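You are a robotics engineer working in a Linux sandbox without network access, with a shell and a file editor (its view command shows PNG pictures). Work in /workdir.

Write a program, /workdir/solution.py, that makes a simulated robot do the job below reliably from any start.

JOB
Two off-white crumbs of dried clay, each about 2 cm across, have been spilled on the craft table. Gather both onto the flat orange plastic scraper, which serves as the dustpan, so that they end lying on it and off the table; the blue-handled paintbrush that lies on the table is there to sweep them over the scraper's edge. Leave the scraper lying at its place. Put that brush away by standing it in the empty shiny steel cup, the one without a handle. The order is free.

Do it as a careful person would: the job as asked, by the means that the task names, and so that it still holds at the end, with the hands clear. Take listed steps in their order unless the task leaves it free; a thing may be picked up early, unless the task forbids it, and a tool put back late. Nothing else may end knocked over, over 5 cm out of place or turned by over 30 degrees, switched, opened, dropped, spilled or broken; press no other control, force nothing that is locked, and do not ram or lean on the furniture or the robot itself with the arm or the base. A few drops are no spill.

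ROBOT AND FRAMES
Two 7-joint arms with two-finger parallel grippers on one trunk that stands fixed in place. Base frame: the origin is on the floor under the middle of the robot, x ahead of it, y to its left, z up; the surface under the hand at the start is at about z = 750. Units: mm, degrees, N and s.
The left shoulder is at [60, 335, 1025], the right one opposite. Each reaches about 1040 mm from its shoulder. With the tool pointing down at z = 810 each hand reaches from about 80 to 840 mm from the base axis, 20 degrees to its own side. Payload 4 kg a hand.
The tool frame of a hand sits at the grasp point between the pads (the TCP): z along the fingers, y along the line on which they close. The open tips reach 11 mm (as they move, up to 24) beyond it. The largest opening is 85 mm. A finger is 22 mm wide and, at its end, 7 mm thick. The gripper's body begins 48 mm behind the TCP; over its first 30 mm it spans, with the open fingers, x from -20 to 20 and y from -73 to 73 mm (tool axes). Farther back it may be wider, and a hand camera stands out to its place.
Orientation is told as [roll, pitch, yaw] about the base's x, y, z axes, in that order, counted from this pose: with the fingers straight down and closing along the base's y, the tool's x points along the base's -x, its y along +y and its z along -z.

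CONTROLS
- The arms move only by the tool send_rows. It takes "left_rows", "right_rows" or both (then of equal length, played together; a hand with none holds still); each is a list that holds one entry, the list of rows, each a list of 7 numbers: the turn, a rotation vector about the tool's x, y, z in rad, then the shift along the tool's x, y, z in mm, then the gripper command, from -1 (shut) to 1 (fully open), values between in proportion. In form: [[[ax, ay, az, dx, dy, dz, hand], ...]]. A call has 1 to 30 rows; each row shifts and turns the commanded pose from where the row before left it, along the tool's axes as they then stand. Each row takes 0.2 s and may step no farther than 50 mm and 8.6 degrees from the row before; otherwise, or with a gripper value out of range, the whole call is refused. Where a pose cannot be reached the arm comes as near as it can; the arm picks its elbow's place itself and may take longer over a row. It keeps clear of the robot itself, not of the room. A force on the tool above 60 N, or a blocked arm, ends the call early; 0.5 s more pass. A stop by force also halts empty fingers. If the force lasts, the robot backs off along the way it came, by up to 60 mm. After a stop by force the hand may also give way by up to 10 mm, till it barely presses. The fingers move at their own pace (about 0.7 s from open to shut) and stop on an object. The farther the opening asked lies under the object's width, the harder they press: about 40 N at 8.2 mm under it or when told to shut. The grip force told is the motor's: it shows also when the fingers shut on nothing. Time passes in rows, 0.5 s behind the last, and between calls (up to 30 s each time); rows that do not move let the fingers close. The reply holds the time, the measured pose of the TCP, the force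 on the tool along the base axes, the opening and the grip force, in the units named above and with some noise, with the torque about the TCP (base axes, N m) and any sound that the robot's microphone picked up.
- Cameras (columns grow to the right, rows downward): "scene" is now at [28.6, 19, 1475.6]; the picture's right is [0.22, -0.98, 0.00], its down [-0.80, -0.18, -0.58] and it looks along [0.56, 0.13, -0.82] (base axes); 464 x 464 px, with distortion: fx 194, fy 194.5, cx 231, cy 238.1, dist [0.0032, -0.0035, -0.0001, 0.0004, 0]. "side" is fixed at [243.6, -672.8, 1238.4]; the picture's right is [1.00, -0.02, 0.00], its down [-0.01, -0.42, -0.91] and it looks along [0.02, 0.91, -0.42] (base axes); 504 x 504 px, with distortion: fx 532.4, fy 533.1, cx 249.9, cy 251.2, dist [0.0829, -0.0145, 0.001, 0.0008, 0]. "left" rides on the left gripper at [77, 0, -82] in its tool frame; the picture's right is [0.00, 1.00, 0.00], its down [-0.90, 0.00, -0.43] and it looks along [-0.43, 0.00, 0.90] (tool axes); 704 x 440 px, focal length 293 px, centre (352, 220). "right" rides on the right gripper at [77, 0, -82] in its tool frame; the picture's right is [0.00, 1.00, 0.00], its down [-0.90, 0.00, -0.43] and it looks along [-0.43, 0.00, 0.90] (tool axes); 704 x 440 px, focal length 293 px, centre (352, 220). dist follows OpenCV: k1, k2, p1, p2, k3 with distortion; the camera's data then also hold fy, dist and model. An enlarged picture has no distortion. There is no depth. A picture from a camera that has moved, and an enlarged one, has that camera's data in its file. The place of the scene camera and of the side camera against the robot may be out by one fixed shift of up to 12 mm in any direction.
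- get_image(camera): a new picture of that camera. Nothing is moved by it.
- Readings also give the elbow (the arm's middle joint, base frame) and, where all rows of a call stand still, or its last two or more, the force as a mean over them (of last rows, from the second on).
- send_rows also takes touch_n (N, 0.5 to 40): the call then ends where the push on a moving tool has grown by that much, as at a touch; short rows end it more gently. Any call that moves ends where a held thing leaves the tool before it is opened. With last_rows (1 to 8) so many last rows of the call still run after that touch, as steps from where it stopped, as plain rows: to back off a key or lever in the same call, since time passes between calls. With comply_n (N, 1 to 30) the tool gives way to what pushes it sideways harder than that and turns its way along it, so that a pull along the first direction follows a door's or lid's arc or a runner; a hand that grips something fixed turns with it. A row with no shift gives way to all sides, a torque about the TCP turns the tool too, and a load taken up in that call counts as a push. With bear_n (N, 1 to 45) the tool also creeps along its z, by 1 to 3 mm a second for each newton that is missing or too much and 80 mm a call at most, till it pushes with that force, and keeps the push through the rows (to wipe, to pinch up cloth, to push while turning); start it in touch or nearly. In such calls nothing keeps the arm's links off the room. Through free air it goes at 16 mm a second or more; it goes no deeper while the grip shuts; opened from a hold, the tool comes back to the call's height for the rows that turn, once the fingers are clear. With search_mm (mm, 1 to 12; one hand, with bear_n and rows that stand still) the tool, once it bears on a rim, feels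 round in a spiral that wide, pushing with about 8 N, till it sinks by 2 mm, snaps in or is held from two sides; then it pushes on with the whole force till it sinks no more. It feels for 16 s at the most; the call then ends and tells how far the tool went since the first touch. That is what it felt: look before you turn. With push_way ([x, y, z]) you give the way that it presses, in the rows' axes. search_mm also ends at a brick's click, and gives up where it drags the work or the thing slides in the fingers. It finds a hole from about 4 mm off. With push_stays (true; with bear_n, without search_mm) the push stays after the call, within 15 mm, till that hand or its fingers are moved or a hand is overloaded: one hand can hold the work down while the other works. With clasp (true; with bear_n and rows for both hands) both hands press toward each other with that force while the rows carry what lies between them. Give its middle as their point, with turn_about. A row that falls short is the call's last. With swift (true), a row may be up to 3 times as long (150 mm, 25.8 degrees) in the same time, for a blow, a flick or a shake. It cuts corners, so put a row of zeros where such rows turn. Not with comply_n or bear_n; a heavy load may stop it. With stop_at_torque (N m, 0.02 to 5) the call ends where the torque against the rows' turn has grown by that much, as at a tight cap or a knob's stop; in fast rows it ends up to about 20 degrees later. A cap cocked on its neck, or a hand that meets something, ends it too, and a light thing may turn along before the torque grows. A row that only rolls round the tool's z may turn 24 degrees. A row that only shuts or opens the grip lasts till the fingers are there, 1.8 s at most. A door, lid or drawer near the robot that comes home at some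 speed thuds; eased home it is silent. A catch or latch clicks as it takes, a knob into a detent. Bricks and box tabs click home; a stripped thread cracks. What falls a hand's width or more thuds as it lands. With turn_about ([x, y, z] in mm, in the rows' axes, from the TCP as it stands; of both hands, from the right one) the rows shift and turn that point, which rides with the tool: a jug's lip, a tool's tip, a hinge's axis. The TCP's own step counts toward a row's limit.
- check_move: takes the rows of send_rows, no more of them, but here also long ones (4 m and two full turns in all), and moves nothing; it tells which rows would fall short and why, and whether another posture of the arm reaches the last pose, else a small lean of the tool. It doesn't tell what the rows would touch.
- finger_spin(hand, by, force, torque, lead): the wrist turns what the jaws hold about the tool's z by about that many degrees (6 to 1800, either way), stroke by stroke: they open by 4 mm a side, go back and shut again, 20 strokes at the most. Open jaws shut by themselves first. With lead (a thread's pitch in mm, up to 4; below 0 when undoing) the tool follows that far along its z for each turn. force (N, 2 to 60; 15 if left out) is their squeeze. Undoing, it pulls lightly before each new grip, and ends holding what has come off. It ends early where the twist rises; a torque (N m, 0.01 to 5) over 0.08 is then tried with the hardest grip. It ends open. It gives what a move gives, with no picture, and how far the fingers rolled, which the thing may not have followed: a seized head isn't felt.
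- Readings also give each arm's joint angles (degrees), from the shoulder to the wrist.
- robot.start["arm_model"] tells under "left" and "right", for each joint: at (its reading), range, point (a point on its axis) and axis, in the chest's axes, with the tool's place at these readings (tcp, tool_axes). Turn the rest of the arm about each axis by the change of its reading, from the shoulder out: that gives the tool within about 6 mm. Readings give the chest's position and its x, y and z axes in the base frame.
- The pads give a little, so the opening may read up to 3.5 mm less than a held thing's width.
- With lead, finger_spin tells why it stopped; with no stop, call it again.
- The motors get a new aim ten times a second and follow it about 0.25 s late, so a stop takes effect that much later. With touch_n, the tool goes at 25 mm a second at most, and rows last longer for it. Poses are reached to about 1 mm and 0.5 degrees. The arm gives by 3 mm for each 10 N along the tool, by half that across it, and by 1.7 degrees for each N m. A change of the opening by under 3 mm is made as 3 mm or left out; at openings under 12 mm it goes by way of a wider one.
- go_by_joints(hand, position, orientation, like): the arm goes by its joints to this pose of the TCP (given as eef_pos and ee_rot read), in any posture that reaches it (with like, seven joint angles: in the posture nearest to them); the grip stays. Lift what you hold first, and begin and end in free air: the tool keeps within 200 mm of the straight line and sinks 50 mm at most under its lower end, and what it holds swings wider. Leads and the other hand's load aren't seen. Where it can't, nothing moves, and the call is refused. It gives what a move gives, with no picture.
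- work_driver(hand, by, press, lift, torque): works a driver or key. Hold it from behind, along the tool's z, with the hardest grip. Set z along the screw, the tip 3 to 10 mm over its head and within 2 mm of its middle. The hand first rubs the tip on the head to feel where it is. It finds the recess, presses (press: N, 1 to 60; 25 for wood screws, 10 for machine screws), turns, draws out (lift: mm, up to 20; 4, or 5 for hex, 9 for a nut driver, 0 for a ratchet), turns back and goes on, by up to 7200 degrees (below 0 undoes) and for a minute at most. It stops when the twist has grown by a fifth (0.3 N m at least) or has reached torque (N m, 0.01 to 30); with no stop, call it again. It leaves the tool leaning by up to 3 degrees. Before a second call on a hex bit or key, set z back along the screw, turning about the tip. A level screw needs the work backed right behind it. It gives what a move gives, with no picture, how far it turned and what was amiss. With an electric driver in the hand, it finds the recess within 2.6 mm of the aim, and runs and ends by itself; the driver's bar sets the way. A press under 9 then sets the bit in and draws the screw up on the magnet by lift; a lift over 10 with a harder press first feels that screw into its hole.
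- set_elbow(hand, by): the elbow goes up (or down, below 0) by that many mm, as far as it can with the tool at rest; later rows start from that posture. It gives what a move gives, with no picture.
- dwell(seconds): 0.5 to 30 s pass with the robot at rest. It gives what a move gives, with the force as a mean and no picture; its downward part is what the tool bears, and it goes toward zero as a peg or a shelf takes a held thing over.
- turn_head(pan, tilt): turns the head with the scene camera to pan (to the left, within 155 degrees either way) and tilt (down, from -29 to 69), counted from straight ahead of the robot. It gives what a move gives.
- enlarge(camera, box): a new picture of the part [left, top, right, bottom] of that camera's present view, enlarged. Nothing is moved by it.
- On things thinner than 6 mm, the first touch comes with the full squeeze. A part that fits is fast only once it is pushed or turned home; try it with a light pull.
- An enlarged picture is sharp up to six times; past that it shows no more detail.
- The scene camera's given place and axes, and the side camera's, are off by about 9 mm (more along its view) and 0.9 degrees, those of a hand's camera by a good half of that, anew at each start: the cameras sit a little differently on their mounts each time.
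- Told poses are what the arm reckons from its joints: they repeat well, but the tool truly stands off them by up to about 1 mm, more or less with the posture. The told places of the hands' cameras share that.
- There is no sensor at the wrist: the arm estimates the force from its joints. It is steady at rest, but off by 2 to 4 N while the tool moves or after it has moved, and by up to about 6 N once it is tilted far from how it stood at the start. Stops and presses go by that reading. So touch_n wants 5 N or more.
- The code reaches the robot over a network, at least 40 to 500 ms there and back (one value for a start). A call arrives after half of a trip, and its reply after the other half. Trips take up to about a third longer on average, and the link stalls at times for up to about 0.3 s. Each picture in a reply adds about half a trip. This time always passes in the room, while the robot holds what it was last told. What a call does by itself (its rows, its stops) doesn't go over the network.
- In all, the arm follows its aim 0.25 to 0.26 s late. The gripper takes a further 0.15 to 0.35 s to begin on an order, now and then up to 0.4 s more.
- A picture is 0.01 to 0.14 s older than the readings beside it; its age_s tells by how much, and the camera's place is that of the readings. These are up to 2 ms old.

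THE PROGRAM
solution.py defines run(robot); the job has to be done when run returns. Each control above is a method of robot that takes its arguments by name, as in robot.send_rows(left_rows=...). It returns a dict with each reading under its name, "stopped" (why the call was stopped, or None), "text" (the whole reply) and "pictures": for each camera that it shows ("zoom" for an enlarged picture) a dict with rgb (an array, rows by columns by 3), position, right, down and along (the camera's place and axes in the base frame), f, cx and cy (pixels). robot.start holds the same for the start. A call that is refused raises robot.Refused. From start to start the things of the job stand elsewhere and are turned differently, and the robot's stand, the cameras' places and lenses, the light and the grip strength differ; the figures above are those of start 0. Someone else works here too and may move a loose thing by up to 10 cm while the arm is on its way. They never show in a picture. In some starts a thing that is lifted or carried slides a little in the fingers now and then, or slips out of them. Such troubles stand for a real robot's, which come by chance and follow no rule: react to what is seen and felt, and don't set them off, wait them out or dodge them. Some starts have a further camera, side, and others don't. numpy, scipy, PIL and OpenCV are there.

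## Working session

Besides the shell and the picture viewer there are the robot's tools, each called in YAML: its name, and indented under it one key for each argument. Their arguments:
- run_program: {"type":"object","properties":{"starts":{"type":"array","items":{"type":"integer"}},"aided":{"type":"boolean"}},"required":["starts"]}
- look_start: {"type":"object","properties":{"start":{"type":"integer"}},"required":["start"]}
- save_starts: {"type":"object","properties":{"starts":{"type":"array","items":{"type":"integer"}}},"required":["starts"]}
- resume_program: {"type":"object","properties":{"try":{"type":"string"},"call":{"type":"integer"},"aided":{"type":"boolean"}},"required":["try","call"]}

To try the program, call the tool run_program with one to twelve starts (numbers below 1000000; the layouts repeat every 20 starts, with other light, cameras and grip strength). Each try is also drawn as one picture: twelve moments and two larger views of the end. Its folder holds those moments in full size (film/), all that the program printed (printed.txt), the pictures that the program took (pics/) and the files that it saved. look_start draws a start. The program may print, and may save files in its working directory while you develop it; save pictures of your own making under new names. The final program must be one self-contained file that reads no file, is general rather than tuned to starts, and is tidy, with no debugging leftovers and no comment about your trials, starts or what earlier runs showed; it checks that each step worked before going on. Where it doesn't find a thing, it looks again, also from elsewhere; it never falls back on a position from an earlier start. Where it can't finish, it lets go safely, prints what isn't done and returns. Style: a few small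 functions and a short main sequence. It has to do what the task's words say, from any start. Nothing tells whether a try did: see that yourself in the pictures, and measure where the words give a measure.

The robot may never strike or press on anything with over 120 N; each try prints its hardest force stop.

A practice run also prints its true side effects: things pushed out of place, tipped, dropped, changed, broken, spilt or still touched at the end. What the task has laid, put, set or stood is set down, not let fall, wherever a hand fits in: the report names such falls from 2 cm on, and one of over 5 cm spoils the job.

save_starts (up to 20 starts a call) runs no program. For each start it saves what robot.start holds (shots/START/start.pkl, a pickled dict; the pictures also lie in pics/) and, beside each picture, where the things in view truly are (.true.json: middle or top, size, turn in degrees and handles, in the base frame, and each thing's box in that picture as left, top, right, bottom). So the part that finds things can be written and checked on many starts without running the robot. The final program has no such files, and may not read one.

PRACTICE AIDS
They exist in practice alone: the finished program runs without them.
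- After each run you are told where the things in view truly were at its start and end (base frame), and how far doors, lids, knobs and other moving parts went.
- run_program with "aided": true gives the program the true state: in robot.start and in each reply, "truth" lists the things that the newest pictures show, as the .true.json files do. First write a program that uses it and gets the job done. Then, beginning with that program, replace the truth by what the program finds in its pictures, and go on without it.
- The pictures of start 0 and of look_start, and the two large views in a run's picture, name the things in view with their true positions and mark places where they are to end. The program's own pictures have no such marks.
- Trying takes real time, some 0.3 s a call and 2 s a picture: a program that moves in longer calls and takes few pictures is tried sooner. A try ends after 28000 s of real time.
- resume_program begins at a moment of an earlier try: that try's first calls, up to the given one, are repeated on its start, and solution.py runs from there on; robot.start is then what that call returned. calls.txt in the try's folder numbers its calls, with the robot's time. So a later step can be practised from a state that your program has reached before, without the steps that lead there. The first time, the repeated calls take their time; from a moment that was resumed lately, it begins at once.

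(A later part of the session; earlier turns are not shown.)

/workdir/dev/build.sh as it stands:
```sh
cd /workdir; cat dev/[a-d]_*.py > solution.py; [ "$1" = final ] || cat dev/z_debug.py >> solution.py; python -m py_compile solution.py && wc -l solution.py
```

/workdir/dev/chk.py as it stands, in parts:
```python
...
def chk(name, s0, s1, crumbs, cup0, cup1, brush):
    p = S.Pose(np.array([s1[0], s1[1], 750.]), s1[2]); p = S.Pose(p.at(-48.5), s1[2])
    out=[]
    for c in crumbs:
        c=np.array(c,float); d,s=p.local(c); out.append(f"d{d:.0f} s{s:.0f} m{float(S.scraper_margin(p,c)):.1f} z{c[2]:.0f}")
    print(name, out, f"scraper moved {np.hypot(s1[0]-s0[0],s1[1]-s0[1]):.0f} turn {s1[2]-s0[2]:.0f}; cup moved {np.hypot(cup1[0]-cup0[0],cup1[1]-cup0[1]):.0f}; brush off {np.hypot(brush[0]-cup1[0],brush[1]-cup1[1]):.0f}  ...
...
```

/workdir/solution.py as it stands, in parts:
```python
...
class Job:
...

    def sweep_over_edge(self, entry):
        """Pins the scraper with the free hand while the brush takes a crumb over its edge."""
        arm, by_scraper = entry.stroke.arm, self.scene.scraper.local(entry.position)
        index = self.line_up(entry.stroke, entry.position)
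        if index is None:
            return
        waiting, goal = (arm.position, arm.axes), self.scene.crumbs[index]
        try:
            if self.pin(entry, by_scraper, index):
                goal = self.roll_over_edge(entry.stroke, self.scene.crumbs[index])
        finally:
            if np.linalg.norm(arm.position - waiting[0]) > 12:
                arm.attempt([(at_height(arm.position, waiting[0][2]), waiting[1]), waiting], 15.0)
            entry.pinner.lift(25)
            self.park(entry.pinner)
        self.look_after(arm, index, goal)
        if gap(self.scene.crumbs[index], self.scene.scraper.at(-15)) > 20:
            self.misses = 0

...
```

run_program:
  starts: [31926,442,451,275,327,272,5513,5514,5516,5517,5518,5519]

```text
start 31926: the program ran to its end; ended at 426 s after 269 calls; force stops 0; side effects: none; picture: runs/055_start31926/film.png
truly, at the start (base frame, mm): blue paintbrush middle [366.0, 219.0, 754.0], turned 97.0 degrees; clay crumb middle [238.0, 38.0, 757.0], turned 176.0 degrees; orange plastic scraper middle [278.0, -201.0, 751.0], turned -18.0 degrees; clay crumb middle [268.0, 128.0, 756.0], turned 148.0 degrees; steel tool cup middle [475.0, 248.0, 795.0], turned 131.0 degrees; patterned mug middle [520.0, 413.0, 797.0], turned 150.0 degrees; peach clay ball middle [612.0, 260.0, 765.0]; yellow clay punch middle [623.0, 328.0, 763.0], turned 90.0 degrees; red clay punch middle [628.0, 316.0, 763.0], turned 90.0 degrees; small clear box middle [625.0, 322.0, 759.0], turned 125.0 degrees; small wire coil middle [614.0, 258.0, 755.0], turned 90.0 degrees; long-nose pliers handle middle [674.0, 343.0, 755.0], turned to -0.0 degrees (shut 0.0, open 14.0); long-nose pliers middle [658.0, 380.0,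 755.0], turned 2.0 degrees; white clay disc middle [648.0, 183.0, 754.0]; sealed white clay pack middle [632.0, 469.0, 757.0]; short pink modelling tool middle [694.0, 262.0, 754.0], turned 96.0 degrees
truly, at the end (base frame, mm): blue paintbrush middle [478.0, 269.0, 825.0], turned 75.0 degrees; clay crumb middle [278.0, -201.0, 759.0], turned -58.0 degrees; orange plastic scraper middle [281.0, -203.0, 751.0], turned -18.0 degrees; clay crumb middle [254.0, -185.0, 758.0], turned 28.0 degrees; steel tool cup middle [475.0, 248.0, 795.0], turned 131.0 degrees; pink needle tool middle [300.0, 599.0, 753.0], turned 90.0 degrees; clear clay press plate middle [518.0, 575.0, 767.0], turned 98.0 degrees; grey work tile middle [550.0, -650.0, 753.0], turned 85.0 degrees; unpainted puppy figurine middle [588.0, -500.0, 776.0], turned 100.0 degrees; patterned mug middle [520.0, 413.0, 797.0], turned 150.0 degrees; white paint tube middle [540.0, 848.0, 751.0], turned 85.0 degrees; thick wire coil middle [642.0, 632.0, 755.0], turned 90.0 degrees; sky blue paint tube middle [579.0, 848.0, 751.0], turned 85.0 degrees; sealed white clay pack middle [632.0, 469.0, 757.0]; cobalt paint tube middle [618.0, 848.0, 751.0], turned 85.0 degrees
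truly, parts that move: long-nose pliers handle turns from 0 (shut) to 14 (open) degrees: -0 at the start, -0 to -0 on the way, -0 at the end; spray button slides from 0 (shut) to 4 (open) mm: -0 at the start, -0 to -0 on the way, -0 at the end

start 442: the program ran to its end; ended at 318 s after 202 calls; force stops 0; side effects: none; picture: runs/055_start442/film.png
truly, at the start (base frame, mm): blue paintbrush middle [576.0, 43.0, 754.0], turned 101.0 degrees; clay crumb middle [309.0, 91.0, 757.0], turned 108.0 degrees; orange plastic scraper middle [380.0, -281.0, 751.0], turned -41.0 degrees; clay crumb middle [351.0, 143.0, 756.0], turned -150.0 degrees; steel tool cup middle [505.0, 199.0, 795.0], turned -3.0 degrees; patterned mug middle [570.0, 463.0, 797.0], turned 150.0 degrees; peach clay ball middle [662.0, 310.0, 765.0]; small wire coil middle [664.0, 308.0, 755.0], turned 90.0 degrees; red clay punch middle [678.0, 366.0, 763.0], turned 90.0 degrees; yellow clay punch middle [673.0, 378.0, 763.0], turned 90.0 degrees; small clear box middle [675.0, 372.0, 759.0], turned 125.0 degrees; crumpled tissue middle [682.0, 176.0, 760.0]; white clay disc middle [698.0, 233.0, 754.0]; clay berry pot middle [663.0, -228.0, 775.0], turned 170.0 degrees; checked drying tray middle [660.0, -240.0, 754.0], turned 90.0 degrees; clay pebble pot middle [669.0, -284.0, 775.0], turned 130.0 degrees
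truly, at the end (base frame, mm): blue paintbrush middle [514.0, 230.0, 837.0], turned 74.0 degrees; clay crumb middle [374.0, -279.0, 759.0], turned 18.0 degrees; orange plastic scraper middle [381.0, -281.0, 751.0], turned -41.0 degrees; clay crumb middle [354.0, -261.0, 758.0], turned -149.0 degrees; steel tool cup middle [505.0, 200.0, 795.0], turned -3.0 degrees; pink needle tool middle [350.0, 649.0, 753.0], turned 90.0 degrees; clear clay press plate middle [568.0, 625.0, 767.0], turned 98.0 degrees; grey work tile middle [600.0, -600.0, 753.0], turned 85.0 degrees; patterned mug middle [570.0, 463.0, 797.0], turned 150.0 degrees; unpainted puppy figurine middle [638.0, -450.0, 776.0], turned 100.0 degrees; thick wire coil middle [692.0, 682.0, 755.0], turned 90.0 degrees
truly, parts that move: long-nose pliers handle turns from 0 (shut) to 14 (open) degrees: -0 at the start, -0 to -0 on the way, -0 at the end; spray button slides from 0 (shut) to 4 (open) mm: -0 at the start, -0 to -0 on the way, -0 at the end

start 451: the program ran to its end; ended at 386 s after 250 calls; force stops 0; side effects: none; picture: runs/055_start451/film.png
truly, at the start (base frame, mm): blue paintbrush middle [323.0, 84.0, 754.0], turned 101.0 degrees; clay crumb middle [436.0, -118.0, 757.0], turned 171.0 degrees; orange plastic scraper middle [505.0, -215.0, 751.0], turned 3.0 degrees; clay crumb middle [481.0, -331.0, 756.0], turned 11.0 degrees; steel tool cup middle [552.0, 0.0, 795.0], turned 94.0 degrees; crumpled tissue middle [682.0, 76.0, 760.0]; white clay disc middle [698.0, 133.0, 754.0]; peach clay ball middle [662.0, 211.0, 765.0]; small wire coil middle [664.0, 208.0, 755.0], turned 90.0 degrees; black saucepan middle [805.0, -121.0, 817.0], turned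 -36.0 degrees; spray button middle [849.0, 159.0, 849.0], slid to -0.0 (shut 0.0, open 4.0); white tile middle [738.0, -78.0, 755.0], turned 93.0 degrees; red clay punch middle [677.0, 267.0, 763.0], turned 90.0 degrees; spray head middle [849.0, 159.0, 798.0], turned 90.0 degrees; yellow clay punch middle [672.0, 278.0, 763.0], turned 90.0 degrees; small clear box middle [675.0, 272.0, 759.0], turned 125.0 degrees
truly, at the end (base frame, mm): blue paintbrush middle [573.0, -24.0, 837.0], turned -45.0 degrees; clay crumb middle [503.0, -215.0, 759.0], turned 38.0 degrees; orange plastic scraper middle [506.0, -213.0, 751.0], turned 1.0 degrees; clay crumb middle [466.0, -212.0, 759.0], turned 77.0 degrees; steel tool cup middle [552.0, 0.0, 795.0], turned 94.0 degrees; pink needle tool middle [350.0, 549.0, 753.0], turned 90.0 degrees; clear clay press plate middle [568.0, 525.0, 767.0], turned 98.0 degrees; grey work tile middle [600.0, -700.0, 753.0], turned 85.0 degrees; unpainted puppy figurine middle [638.0, -550.0, 776.0], turned 100.0 degrees; white paint tube middle [590.0, 798.0, 751.0], turned 85.0 degrees; sky blue paint tube middle [629.0, 798.0, 751.0], turned 85.0 degrees; patterned mug middle [570.0, 364.0, 797.0], turned 150.0 degrees; thick wire coil middle [692.0, 582.0, 755.0], turned 90.0 degrees
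truly, parts that move: spray button slides from 0 (shut) to 4 (open) mm: -0 at the start, -0 to -0 on the way, -0 at the end; long-nose pliers handle turns from 0 (shut) to 14 (open) degrees: -0 at the start, -0 to -0 on the way, -0 at the end

start 275: the program ran to its end; ended at 419 s after 267 calls; force stops 0; side effects: none; picture: runs/055_start275/film.png
truly, at the start (base frame, mm): blue paintbrush middle [567.0, 30.0, 754.0], turned 114.0 degrees; clay crumb middle [359.0, -43.0, 757.0], turned -152.0 degrees; orange plastic scraper middle [507.0, -402.0, 751.0], turned -70.0 degrees; clay crumb middle [328.0, -296.0, 756.0], turned 84.0 degrees; steel tool cup middle [570.0, 180.0, 795.0], turned 90.0 degrees; clay pebble pot middle [669.0, -334.0, 775.0], turned 130.0 degrees; clay flower pot middle [675.0, -390.0, 775.0], turned 90.0 degrees; unpainted puppy figurine middle [638.0, -500.0, 776.0], turned 100.0 degrees; clay berry pot middle [663.0, -278.0, 775.0], turned 170.0 degrees; checked drying tray middle [660.0, -290.0, 754.0], turned 90.0 degrees; crumpled tissue middle [682.0, 126.0, 760.0]; pink paint dish middle [745.0, -485.0, 756.0], turned 90.0 degrees; grey work tile middle [600.0, -650.0, 753.0], turned 85.0 degrees; white clay disc middle [698.0, 183.0, 754.0]; peach clay ball middle [662.0, 261.0, 765.0]; yellow paint dish middle [745.0, -560.0, 756.0], turned 90.0 degrees
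truly, at the end (base frame, mm): blue paintbrush middle [590.0, 176.0, 825.0], turned -13.0 degrees; clay crumb middle [503.0, -378.0, 759.0], turned 127.0 degrees; orange plastic scraper middle [507.0, -401.0, 751.0], turned -71.0 degrees; clay crumb middle [504.0, -396.0, 758.0], turned -29.0 degrees; steel tool cup middle [570.0, 180.0, 795.0], turned 90.0 degrees; pink needle tool middle [350.0, 599.0, 753.0], turned 90.0 degrees; clear clay press plate middle [568.0, 575.0, 767.0], turned 98.0 degrees; grey work tile middle [600.0, -650.0, 753.0], turned 85.0 degrees; patterned mug middle [570.0, 414.0, 797.0], turned 150.0 degrees; unpainted puppy figurine middle [638.0, -500.0, 776.0], turned 100.0 degrees; thick wire coil middle [692.0, 632.0, 755.0], turned 90.0 degrees
truly, parts that move: long-nose pliers handle turns from 0 (shut) to 14 (open) degrees: -0 at the start, -0 to -0 on the way, -0 at the end; round-nose pliers handle turns from 0 (shut) to 17 (open) degrees: -0 at the start, -0 to -0 on the way, -0 at the end; spray button slides from 0 (shut) to 4 (open) mm: -0 at the start, -0 to -0 on the way, -0 at the end

start 327: the program ran to its end; ended at 443 s after 268 calls; force stops 0; side effects: none; picture: runs/055_start327/film.png
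truly, at the start (base frame, mm): blue paintbrush middle [599.0, -56.0, 754.0], turned 59.0 degrees; clay crumb middle [385.0, -56.0, 757.0], turned -112.0 degrees; orange plastic scraper middle [591.0, -246.0, 751.0], turned -78.0 degrees; clay crumb middle [346.0, 53.0, 756.0], turned -60.0 degrees; steel tool cup middle [555.0, 167.0, 795.0], turned 133.0 degrees; patterned mug middle [620.0, 413.0, 797.0], turned 150.0 degrees; peach clay ball middle [712.0, 260.0, 765.0]; crumpled tissue middle [732.0, 126.0, 760.0]; small wire coil middle [714.0, 258.0, 755.0], turned 90.0 degrees; white clay disc middle [748.0, 183.0, 754.0]; red clay punch middle [728.0, 316.0, 763.0], turned 90.0 degrees; yellow clay punch middle [723.0, 328.0, 763.0], turned 90.0 degrees; small clear box middle [725.0, 322.0, 759.0], turned 125.0 degrees
truly, at the end (base frame, mm): blue paintbrush middle [567.0, 184.0, 825.0], turned 58.0 degrees; clay crumb middle [587.0, -238.0, 759.0], turned 140.0 degrees; orange plastic scraper middle [590.0, -245.0, 751.0], turned -78.0 degrees; clay crumb middle [591.0, -213.0, 758.0], turned -171.0 degrees; steel tool cup middle [555.0, 167.0, 795.0], turned 133.0 degrees; pink needle tool middle [400.0, 599.0, 753.0], turned 90.0 degrees; clear clay press plate middle [618.0, 575.0, 767.0], turned 98.0 degrees; grey work tile middle [650.0, -650.0, 753.0], turned 85.0 degrees; patterned mug middle [620.0, 413.0, 797.0], turned 150.0 degrees
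truly, parts that move: long-nose pliers handle turns from 0 (shut) to 14 (open) degrees: -0 at the start, -0 to -0 on the way, -0 at the end; spray button slides from 0 (shut) to 4 (open) mm: -0 at the start, -0 to -0 on the way, -0 at the end

start 272: the program ran to its end; ended at 380 s after 257 calls; force stops 0; side effects: none; picture: runs/055_start272/film.png
truly, at the start (base frame, mm): blue paintbrush middle [506.0, -321.0, 754.0], turned -97.0 degrees; clay crumb middle [528.0, 182.0, 757.0], turned -56.0 degrees; orange plastic scraper middle [324.0, -356.0, 751.0], turned -122.0 degrees; clay crumb middle [311.0, -26.0, 756.0], turned -2.0 degrees; steel tool cup middle [607.0, 214.0, 795.0], turned 94.0 degrees; clay berry pot middle [713.0, -278.0, 775.0], turned 170.0 degrees; clay pebble pot middle [719.0, -334.0, 775.0], turned 130.0 degrees; checked drying tray middle [710.0, -290.0, 754.0], turned 90.0 degrees; clay flower pot middle [725.0, -390.0, 775.0], turned 90.0 degrees; crumpled tissue middle [732.0, 126.0, 760.0]; unpainted puppy figurine middle [688.0, -500.0, 776.0], turned 100.0 degrees; peach clay ball middle [712.0, 261.0, 765.0]
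truly, at the end (base frame, mm): blue paintbrush middle [614.0, 245.0, 838.0], turned 76.0 degrees; clay crumb middle [339.0, -329.0, 759.0], turned -39.0 degrees; orange plastic scraper middle [324.0, -357.0, 751.0], turned -122.0 degrees; clay crumb middle [325.0, -351.0, 758.0], turned -53.0 degrees; steel tool cup middle [607.0, 215.0, 795.0], turned 95.0 degrees; pink needle tool middle [400.0, 599.0, 753.0], turned 90.0 degrees; clear clay press plate middle [618.0, 575.0, 767.0], turned 98.0 degrees; grey work tile middle [650.0, -650.0, 753.0], turned 85.0 degrees; patterned mug middle [620.0, 414.0, 797.0], turned 150.0 degrees; unpainted puppy figurine middle [688.0, -500.0, 776.0], turned 100.0 degrees
truly, parts that move: long-nose pliers handle turns from 0 (shut) to 14 (open) degrees: -0 at the start, -0 to -0 on the way, -0 at the end; spray button slides from 0 (shut) to 4 (open) mm: -0 at the start, -0 to -0 on the way, -0 at the end

start 5513: the program ran to its end; ended at 315 s after 186 calls; force stops 0; side effects: none; picture: runs/055_start5513/film.png
truly, at the start (base frame, mm): blue paintbrush middle [520.0, 33.0, 754.0], turned 6.0 degrees; clay crumb middle [360.0, 139.0, 757.0], turned -133.0 degrees; orange plastic scraper middle [356.0, -123.0, 751.0], turned 114.0 degrees; clay crumb middle [441.0, -156.0, 756.0], turned 87.0 degrees; steel tool cup middle [546.0, 253.0, 795.0], turned -54.0 degrees; patterned mug middle [620.0, 414.0, 797.0], turned 150.0 degrees; clay berry pot middle [713.0, -278.0, 775.0], turned 170.0 degrees; peach clay ball middle [712.0, 261.0, 765.0]
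truly, at the end (base frame, mm): blue paintbrush middle [543.0, 274.0, 825.0], turned 105.0 degrees; clay crumb middle [366.0, -154.0, 759.0], turned 168.0 degrees; orange plastic scraper middle [358.0, -123.0, 751.0], turned 114.0 degrees; clay crumb middle [358.0, -129.0, 758.0], turned -29.0 degrees; steel tool cup middle [546.0, 253.0, 795.0], turned -54.0 degrees; pink needle tool middle [400.0, 599.0, 753.0], turned 90.0 degrees; clear clay press plate middle [618.0, 575.0, 767.0], turned 98.0 degrees; grey work tile middle [650.0, -650.0, 753.0], turned 85.0 degrees; patterned mug middle [620.0, 414.0, 797.0], turned 150.0 degrees
truly, parts that move: round-nose pliers handle turns from 0 (shut) to 17 (open) degrees: -0 at the start, -0 to -0 on the way, -0 at the end; long-nose pliers handle turns from 0 (shut) to 14 (open) degrees: -0 at the start, -0 to -0 on the way, -0 at the end

start 5514: the program ran to its end; ended at 277 s after 185 calls; force stops 0; side effects: none; picture: runs/055_start5514/film.png
truly, at the start (base frame, mm): blue paintbrush middle [345.0, 95.0, 754.0], turned 122.0 degrees; clay crumb middle [333.0, -60.0, 757.0], turned 142.0 degrees; orange plastic scraper middle [529.0, -232.0, 751.0], turned 88.0 degrees; clay crumb middle [531.0, -344.0, 756.0], turned -6.0 degrees; steel tool cup middle [582.0, 200.0, 795.0], turned 104.0 degrees
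truly, at the end (base frame, mm): blue paintbrush middle [614.0, 192.0, 837.0], turned -15.0 degrees; clay crumb middle [530.0, -267.0, 759.0], turned -136.0 degrees; orange plastic scraper middle [530.0, -231.0, 751.0], turned 88.0 degrees; clay crumb middle [529.0, -240.0, 758.0], turned -37.0 degrees; steel tool cup middle [583.0, 200.0, 795.0], turned 104.0 degrees; pink needle tool middle [400.0, 549.0, 753.0], turned 90.0 degrees; clear clay press plate middle [618.0, 525.0, 767.0], turned 98.0 degrees; grey work tile middle [650.0, -700.0, 753.0], turned 85.0 degrees; unpainted puppy figurine middle [688.0, -550.0, 776.0], turned 100.0 degrees; white paint tube middle [640.0, 798.0, 751.0], turned 85.0 degrees
truly, parts that move: long-nose pliers handle turns from 0 (shut) to 14 (open) degrees: -0 at the start, -0 to -0 on the way, -0 at the end

start 5516: the program ran to its end; ended at 465 s after 295 calls; force stops 0; side effects: none; picture: runs/055_start5516/film.png
truly, at the start (base frame, mm): blue paintbrush middle [390.0, 1.0, 754.0], turned 105.0 degrees; clay crumb middle [553.0, -270.0, 757.0], turned -112.0 degrees; orange plastic scraper middle [559.0, -65.0, 751.0], turned 171.0 degrees; clay crumb middle [250.0, -142.0, 756.0], turned -167.0 degrees; steel tool cup middle [485.0, 56.0, 795.0], turned 56.0 degrees; clay berry pot middle [663.0, -328.0, 775.0], turned 170.0 degrees; clay pebble pot middle [669.0, -384.0, 775.0], turned 130.0 degrees; checked drying tray middle [660.0, -340.0, 754.0], turned 90.0 degrees; clay flower pot middle [675.0, -440.0, 775.0], turned 90.0 degrees; unpainted puppy figurine middle [638.0, -550.0, 776.0], turned 100.0 degrees
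truly, at the end (base frame, mm): blue paintbrush middle [470.0, 84.0, 837.0], turned 120.0 degrees; clay crumb middle [564.0, -67.0, 759.0], turned -49.0 degrees; orange plastic scraper middle [558.0, -66.0, 751.0], turned 171.0 degrees; clay crumb middle [594.0, -74.0, 758.0], turned -93.0 degrees; steel tool cup middle [485.0, 56.0, 795.0], turned 56.0 degrees; pink needle tool middle [350.0, 549.0, 753.0], turned 90.0 degrees; clear clay press plate middle [568.0, 525.0, 767.0], turned 98.0 degrees; grey work tile middle [600.0, -700.0, 753.0], turned 85.0 degrees; unpainted puppy figurine middle [638.0, -550.0, 776.0], turned 100.0 degrees; white paint tube middle [590.0, 798.0, 751.0], turned 85.0 degrees; sky blue paint tube middle [629.0, 798.0, 751.0], turned 85.0 degrees; patterned mug middle [570.0, 364.0, 797.0], turned 150.0 degrees; thick wire coil middle [692.0, 582.0, 755.0], turned 90.0 degrees

start 5517: the program ran to its end; ended at 321 s after 199 calls; force stops 0; side effects: none; picture: runs/055_start5517/film.png
truly, at the start (base frame, mm): blue paintbrush middle [312.0, -79.0, 754.0], turned -99.0 degrees; clay crumb middle [411.0, -24.0, 757.0], turned -151.0 degrees; orange plastic scraper middle [501.0, -48.0, 751.0], turned -7.0 degrees; clay crumb middle [271.0, -209.0, 756.0], turned 19.0 degrees; steel tool cup middle [460.0, 317.0, 795.0], turned -25.0 degrees; clay berry pot middle [613.0, -228.0, 775.0], turned 170.0 degrees; clay pebble pot middle [619.0, -284.0, 775.0], turned 130.0 degrees; checked drying tray middle [610.0, -240.0, 754.0], turned 90.0 degrees; clay flower pot middle [625.0, -340.0, 775.0], turned 90.0 degrees; unpainted puppy figurine middle [588.0, -450.0, 776.0], turned 100.0 degrees;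 pink paint dish middle [695.0, -435.0, 756.0], turned 90.0 degrees; crumpled tissue middle [632.0, 176.0, 760.0]; peach clay ball middle [612.0, 311.0, 765.0]; pink cloud mould middle [788.0, -222.0, 762.0], turned 90.0 degrees; black saucepan middle [755.0, -21.0, 817.0], turned -36.0 degrees; small wire coil middle [614.0, 308.0, 755.0], turned 90.0 degrees
truly, at the end (base frame, mm): blue paintbrush middle [451.0, 348.0, 837.0], turned 104.0 degrees; clay crumb middle [489.0, -52.0, 759.0], turned -116.0 degrees; orange plastic scraper middle [499.0, -52.0, 751.0], turned -7.0 degrees; clay crumb middle [465.0, -45.0, 758.0], turned -173.0 degrees; steel tool cup middle [460.0, 317.0, 795.0], turned -25.0 degrees; pink needle tool middle [300.0, 649.0, 753.0], turned 90.0 degrees; clear clay press plate middle [518.0, 625.0, 767.0], turned 98.0 degrees; grey work tile middle [550.0, -600.0, 753.0], turned 85.0 degrees; patterned mug middle [520.0, 464.0, 797.0], turned 150.0 degrees; unpainted puppy figurine middle [588.0, -450.0, 776.0], turned 100.0 degrees; thick wire coil middle [642.0, 682.0, 755.0], turned 90.0 degrees; sealed white clay pack middle [631.0, 520.0, 757.0]; white paint tube middle [540.0, 898.0, 751.0], turned 85.0 degrees; sky blue paint tube middle [579.0, 898.0, 751.0], turned 85.0 degrees
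truly, parts that move: long-nose pliers handle turns from 0 (shut) to 14 (open) degrees: -0 at the start, -0 to -0 on the way, -0 at the end

start 5518: the program ran to its end; ended at 253 s after 175 calls; force stops 0; side effects: none; picture: runs/055_start5518/film.png
truly, at the start (base frame, mm): blue paintbrush middle [357.0, 92.0, 754.0], turned -163.0 degrees; clay crumb middle [620.0, -108.0, 757.0], turned 5.0 degrees; orange plastic scraper middle [387.0, -203.0, 751.0], turned 162.0 degrees; clay crumb middle [540.0, -106.0, 756.0], turned -59.0 degrees; steel tool cup middle [578.0, 94.0, 795.0], turned -171.0 degrees; clay berry pot middle [713.0, -278.0, 775.0], turned 170.0 degrees; checked drying tray middle [710.0, -290.0, 754.0], turned 90.0 degrees; clay pebble pot middle [719.0, -334.0, 775.0], turned 130.0 degrees
truly, at the end (base frame, mm): blue paintbrush middle [595.0, 83.0, 825.0], turned -29.0 degrees; clay crumb middle [413.0, -222.0, 759.0], turned -134.0 degrees; orange plastic scraper middle [387.0, -205.0, 751.0], turned 162.0 degrees; clay crumb middle [392.0, -206.0, 758.0], turned -162.0 degrees; steel tool cup middle [578.0, 94.0, 795.0], turned -171.0 degrees; pink needle tool middle [400.0, 599.0, 753.0], turned 90.0 degrees; clear clay press plate middle [618.0, 575.0, 767.0], turned 98.0 degrees; grey work tile middle [650.0, -650.0, 753.0], turned 85.0 degrees; patterned mug middle [620.0, 414.0, 797.0], turned 150.0 degrees

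start 5519: the program ran to its end; ended at 358 s after 230 calls; force stops 0; side effects: none; picture: runs/055_start5519/film.png
truly, at the start (base frame, mm): blue paintbrush middle [359.0, 141.0, 754.0], turned 91.0 degrees; clay crumb middle [488.0, 199.0, 757.0], turned -147.0 degrees; orange plastic scraper middle [309.0, -187.0, 751.0], turned 123.0 degrees; clay crumb middle [261.0, 92.0, 756.0], turned 123.0 degrees; steel tool cup middle [549.0, 73.0, 795.0], turned 171.0 degrees; clay berry pot middle [663.0, -278.0, 775.0], turned 170.0 degrees; patterned mug middle [570.0, 413.0, 797.0], turned 150.0 degrees
truly, at the end (base frame, mm): blue paintbrush middle [567.0, 60.0, 825.0], turned -30.0 degrees; clay crumb middle [328.0, -217.0, 759.0], turned -99.0 degrees; orange plastic scraper middle [309.0, -188.0, 751.0], turned 123.0 degrees; clay crumb middle [312.0, -197.0, 759.0], turned -18.0 degrees; steel tool cup middle [550.0, 71.0, 795.0], turned 173.0 degrees; pink needle tool middle [350.0, 599.0, 753.0], turned 90.0 degrees; clear clay press plate middle [568.0, 575.0, 767.0], turned 98.0 degrees; grey work tile middle [600.0, -650.0, 753.0], turned 85.0 degrees; patterned mug middle [570.0, 413.0, 797.0], turned 150.0 degrees; unpainted puppy figurine middle [638.0, -500.0, 776.0], turned 100.0 degrees; white paint tube middle [590.0, 848.0, 751.0], turned 85.0 degrees; thick wire coil middle [692.0, 632.0, 755.0], turned 90.0 degrees
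truly, parts that move: long-nose pliers handle turns from 0 (shut) to 14 (open) degrees: -0 at the start, -0 to -0 on the way, -0 at the end; spray button slides from 0 (shut) to 4 (open) mm: -0 at the start, -0 to -0 on the way, -0 at the end
```

```bash
cd /workdir; sh dev/build.sh final; cp solution.py dev/final_055.py; python - <<'EOF'
import sys; sys.path.insert(0,'dev'); sys.path.insert(0,'.')
from chk import chk
chk(31926,(278,-201,-18),(281,-203,-18),[(278,-201,759),(254,-185,758)],(475,248),(475,248),(478,269,825))
chk(442,(380,-281,-41),(381,-281,-41),[(374,-279,759),(354,-261,758)],(505,199),(505,200),(514,230,837))
chk(451,(505,-215,3),(506,-213,1),[(503,-215,759),(466,-212,759)],(552,0),(552,0),(573,-24,837))
chk(275,(507,-402,-70),(507,-401,-71),[(503,-378,759),(504,-396,758)],(570,180),(570,180),(590,176,825))
chk(327,(591,-246,-78),(590,-245,-78),[(587,-238,759),(591,-213,758)],(555,167),(555,167),(567,184,825))
chk(272,(324,-356,-122),(324,-357,-122),[(339,-329,759),(325,-351,758)],(607,214),(607,215),(614,245,838))
chk(5513,(356,-123,114),(358,-123,114),[(366,-154,759),(358,-129,758)],(546,253),(546,253),(543,274,825))
chk(5514,(529,-232,88),(530,-231,88),[(530,-267,759),(529,-240,758)],(582,200),(583,200),(614,192,837))
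chk(5516,(559,-65,171),(558,-66,171),[(564,-67,759),(594,-74,758)],(485,56),(485,56),(470,84,837))
chk(5517,(501,-48,-7),(499,-52,-7),[(489,-52,759),(465,-45,758)],(460,317),(460,317),(451,348,837))
chk(5518,(387,-203,162),(387,-205,162),[(413,-222,759),(392,-206,758)],(578,94),(578,94),(595,83,825))
chk(5519,(309,-187,123),(309,-188,123),[(328,-217,759),(312,-197,759)],(549,73),(550,71),(567,60,825))
EOF
grep -H '!!\|STOP\|SOUND' runs/055_*/log.txt | cut -c6-170; for d in runs/055_*; do n=$(grep -c sweep_over_edge $d/log.txt); [ $n -gt 2 ] && { echo $d; grep sweep_over_edge $d/log.txt | sed 's/sweep_over_edge//' | cut -c1-90; }; done
```

```text
1565 solution.py
31926 ['d45 s1 m6.5 z759', 'd17 s9 m6.0 z758'] scraper moved 4 turn 0; cup moved 0; brush off 21 z825
442 ['d42 s-3 m4.2 z759', 'd15 s-3 m12.5 z758'] scraper moved 1 turn 0; cup moved 1; brush off 31 z837
451 ['d45 s-2 m5.6 z759', 'd9 s2 m8.5 z759'] scraper moved 2 turn -2; cup moved 0; brush off 32 z837
275 ['d25 s4 m4.9 z759', 'd43 s-1 m6.1 z758'] scraper moved 1 turn -1; cup moved 0; brush off 20 z825
327 ['d41 s-1 m5.8 z759', 'd17 s8 m6.9 z758'] scraper moved 1 turn 0; cup moved 0; brush off 21 z825
272 ['d17 s-2 m11.8 z759', 'd43 s-2 m5.0 z758'] scraper moved 1 turn 0; cup moved 1; brush off 31 z838
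5513 ['d17 s5 m9.1 z759', 'd43 s2 m4.9 z758'] scraper moved 2 turn 0; cup moved 0; brush off 21 z825
5514 ['d13 s-1 m12.5 z759', 'd39 s1 m6.6 z758'] scraper moved 1 turn 0; cup moved 1; brush off 32 z837
5516 ['d42 s0 m7.3 z759', 'd12 s2 m11.7 z758'] scraper moved 1 turn 0; cup moved 0; brush off 32 z837
5517 ['d39 s-1 m6.2 z759', 'd14 s3 m13.1 z758'] scraper moved 4 turn 0; cup moved 0; brush off 32 z837
5518 ['d19 s8 m5.7 z759', 'd43 s-1 m6.8 z758'] scraper moved 2 turn 0; cup moved 0; brush off 20 z825
5519 ['d14 s-0 m13.8 z759', 'd39 s2 m4.9 z759'] scraper moved 1 turn 0; cup moved 2; brush off 20 z825
055_start451/log.txt:223 #148 sweep_over_edge c383 r 425,-182>470,-178 s1 r-18 !! the left arm was stopped: it fell short
runs/055_start275
103 #51  c185 l 477,-331>496,-371 s1 r-35  (-346,-16) (-32,1) m15,175
131 #69  c119 l 481,-330>496,-376 s1 r-35  (-348,-18) (12,3)
231 #140  c130 l 484,-336>497,-376 s1 r-35  (31,-13) (41,0)
runs/055_start31926
206 #117  c94 l 213,-179>245,-190 s-1 r18  (20,-3) (-65,310)
307 #188  c100 l 211,-175>246,-191 s-1 r18  (43,-0) (-13,0) miss1
363 #227  c94 l 219,-183>247,-192 s-1 r18  (43,-1) (18,10)
runs/055_start327
162 #82  c136 l 573,-172>581,-215 s1 r-35  (2,0) (-298,-177) miss1
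229 #122  c177 l 580,-202>583,-216 s1 r-35  (26,3) (-296,-179) m15,175
383 #226  c193 l 575,-179>584,-216 s1 r-35  (41,-0) (15,8)
runs/055_start451
108 #57  c363 r 435,-221>471,-215 s1 r-18  (13,3) (16,-116)
223 #148  c383 r 425,-182>470,-178 s1 r-18 !! the left arm was stopped: it fell short
297 #188  c252 r 425,-183>471,-178 s1 r-18  (44,0) (8,3)
```

```bash
cd /workdir && sed -n '/#13[0-9] /,/#19[0-9] /p' runs/055_start451/log.txt | cut -c1-200 | head -20; sed -n '136,152p' runs/055_start451/calls.txt | tr '\n' ';'; ls runs/055_start451/film; grep -c 'fell short' runs/03[1-3]_*/log.txt runs/043_*/log.txt | grep -v ':0'
```

```text
201 #136 sweep r 428,-234>431,-180 s-1 r0  (46,-3) (-27,-6) m16,175
223 #148 sweep_over_edge c383 r 425,-182>470,-178 s1 r-18 !! the left arm was stopped: it fell short
261 #167 look_for [0]  (46,-1) (-28,-2) m16,175
261 #167 survey True (46,-1) (-28,-2) m16,175
297 #188 sweep_over_edge c252 r 425,-183>471,-178 s1 r-18  (44,0) (8,3)
324 #206 shift_scraper c12 l [  0.6 -38.8]  (44,0) (8,3)
325 #209 look_for [0, 1]  (47,-2) (8,2)
343 #218 lay_down r  
357 #232 pick_up r G63/0   m16,175
377 #246 stand_brush r True 
386 #250 end; elbow off 144
136 201.0 s get_image;137 201.6 s check_move;138 204.6 s send_rows;139 204.7 s get_image;140 204.9 s check_move;141 210.5 s send_rows;142 210.6 s get_image;143 211.6 s send_rows;144 211.8 s check_move;145 217.1 s send_rows;146 218.1 s send_rows;147 219.6 s send_rows;148 223.2 s go_by_joints;149 225.7 s send_rows;150 228.5 s go_by_joints;151 229.4 s send_rows;152 235.6 s go_by_joints;00_0s.png
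01_30s.png
02_52s.png
03_78s.png
04_95s.png
05_120s.png
06_144s.png
07_182s.png
08_217s.png
09_277s.png
10_325s.png
11_386s.png
runs/033_start316/log.txt:1
```

```bash
cd /workdir && cmp solution.py dev/final_055.py && grep -n '_log\|pickle\|open(\|truth' solution.py
```

```text
(no output)
```

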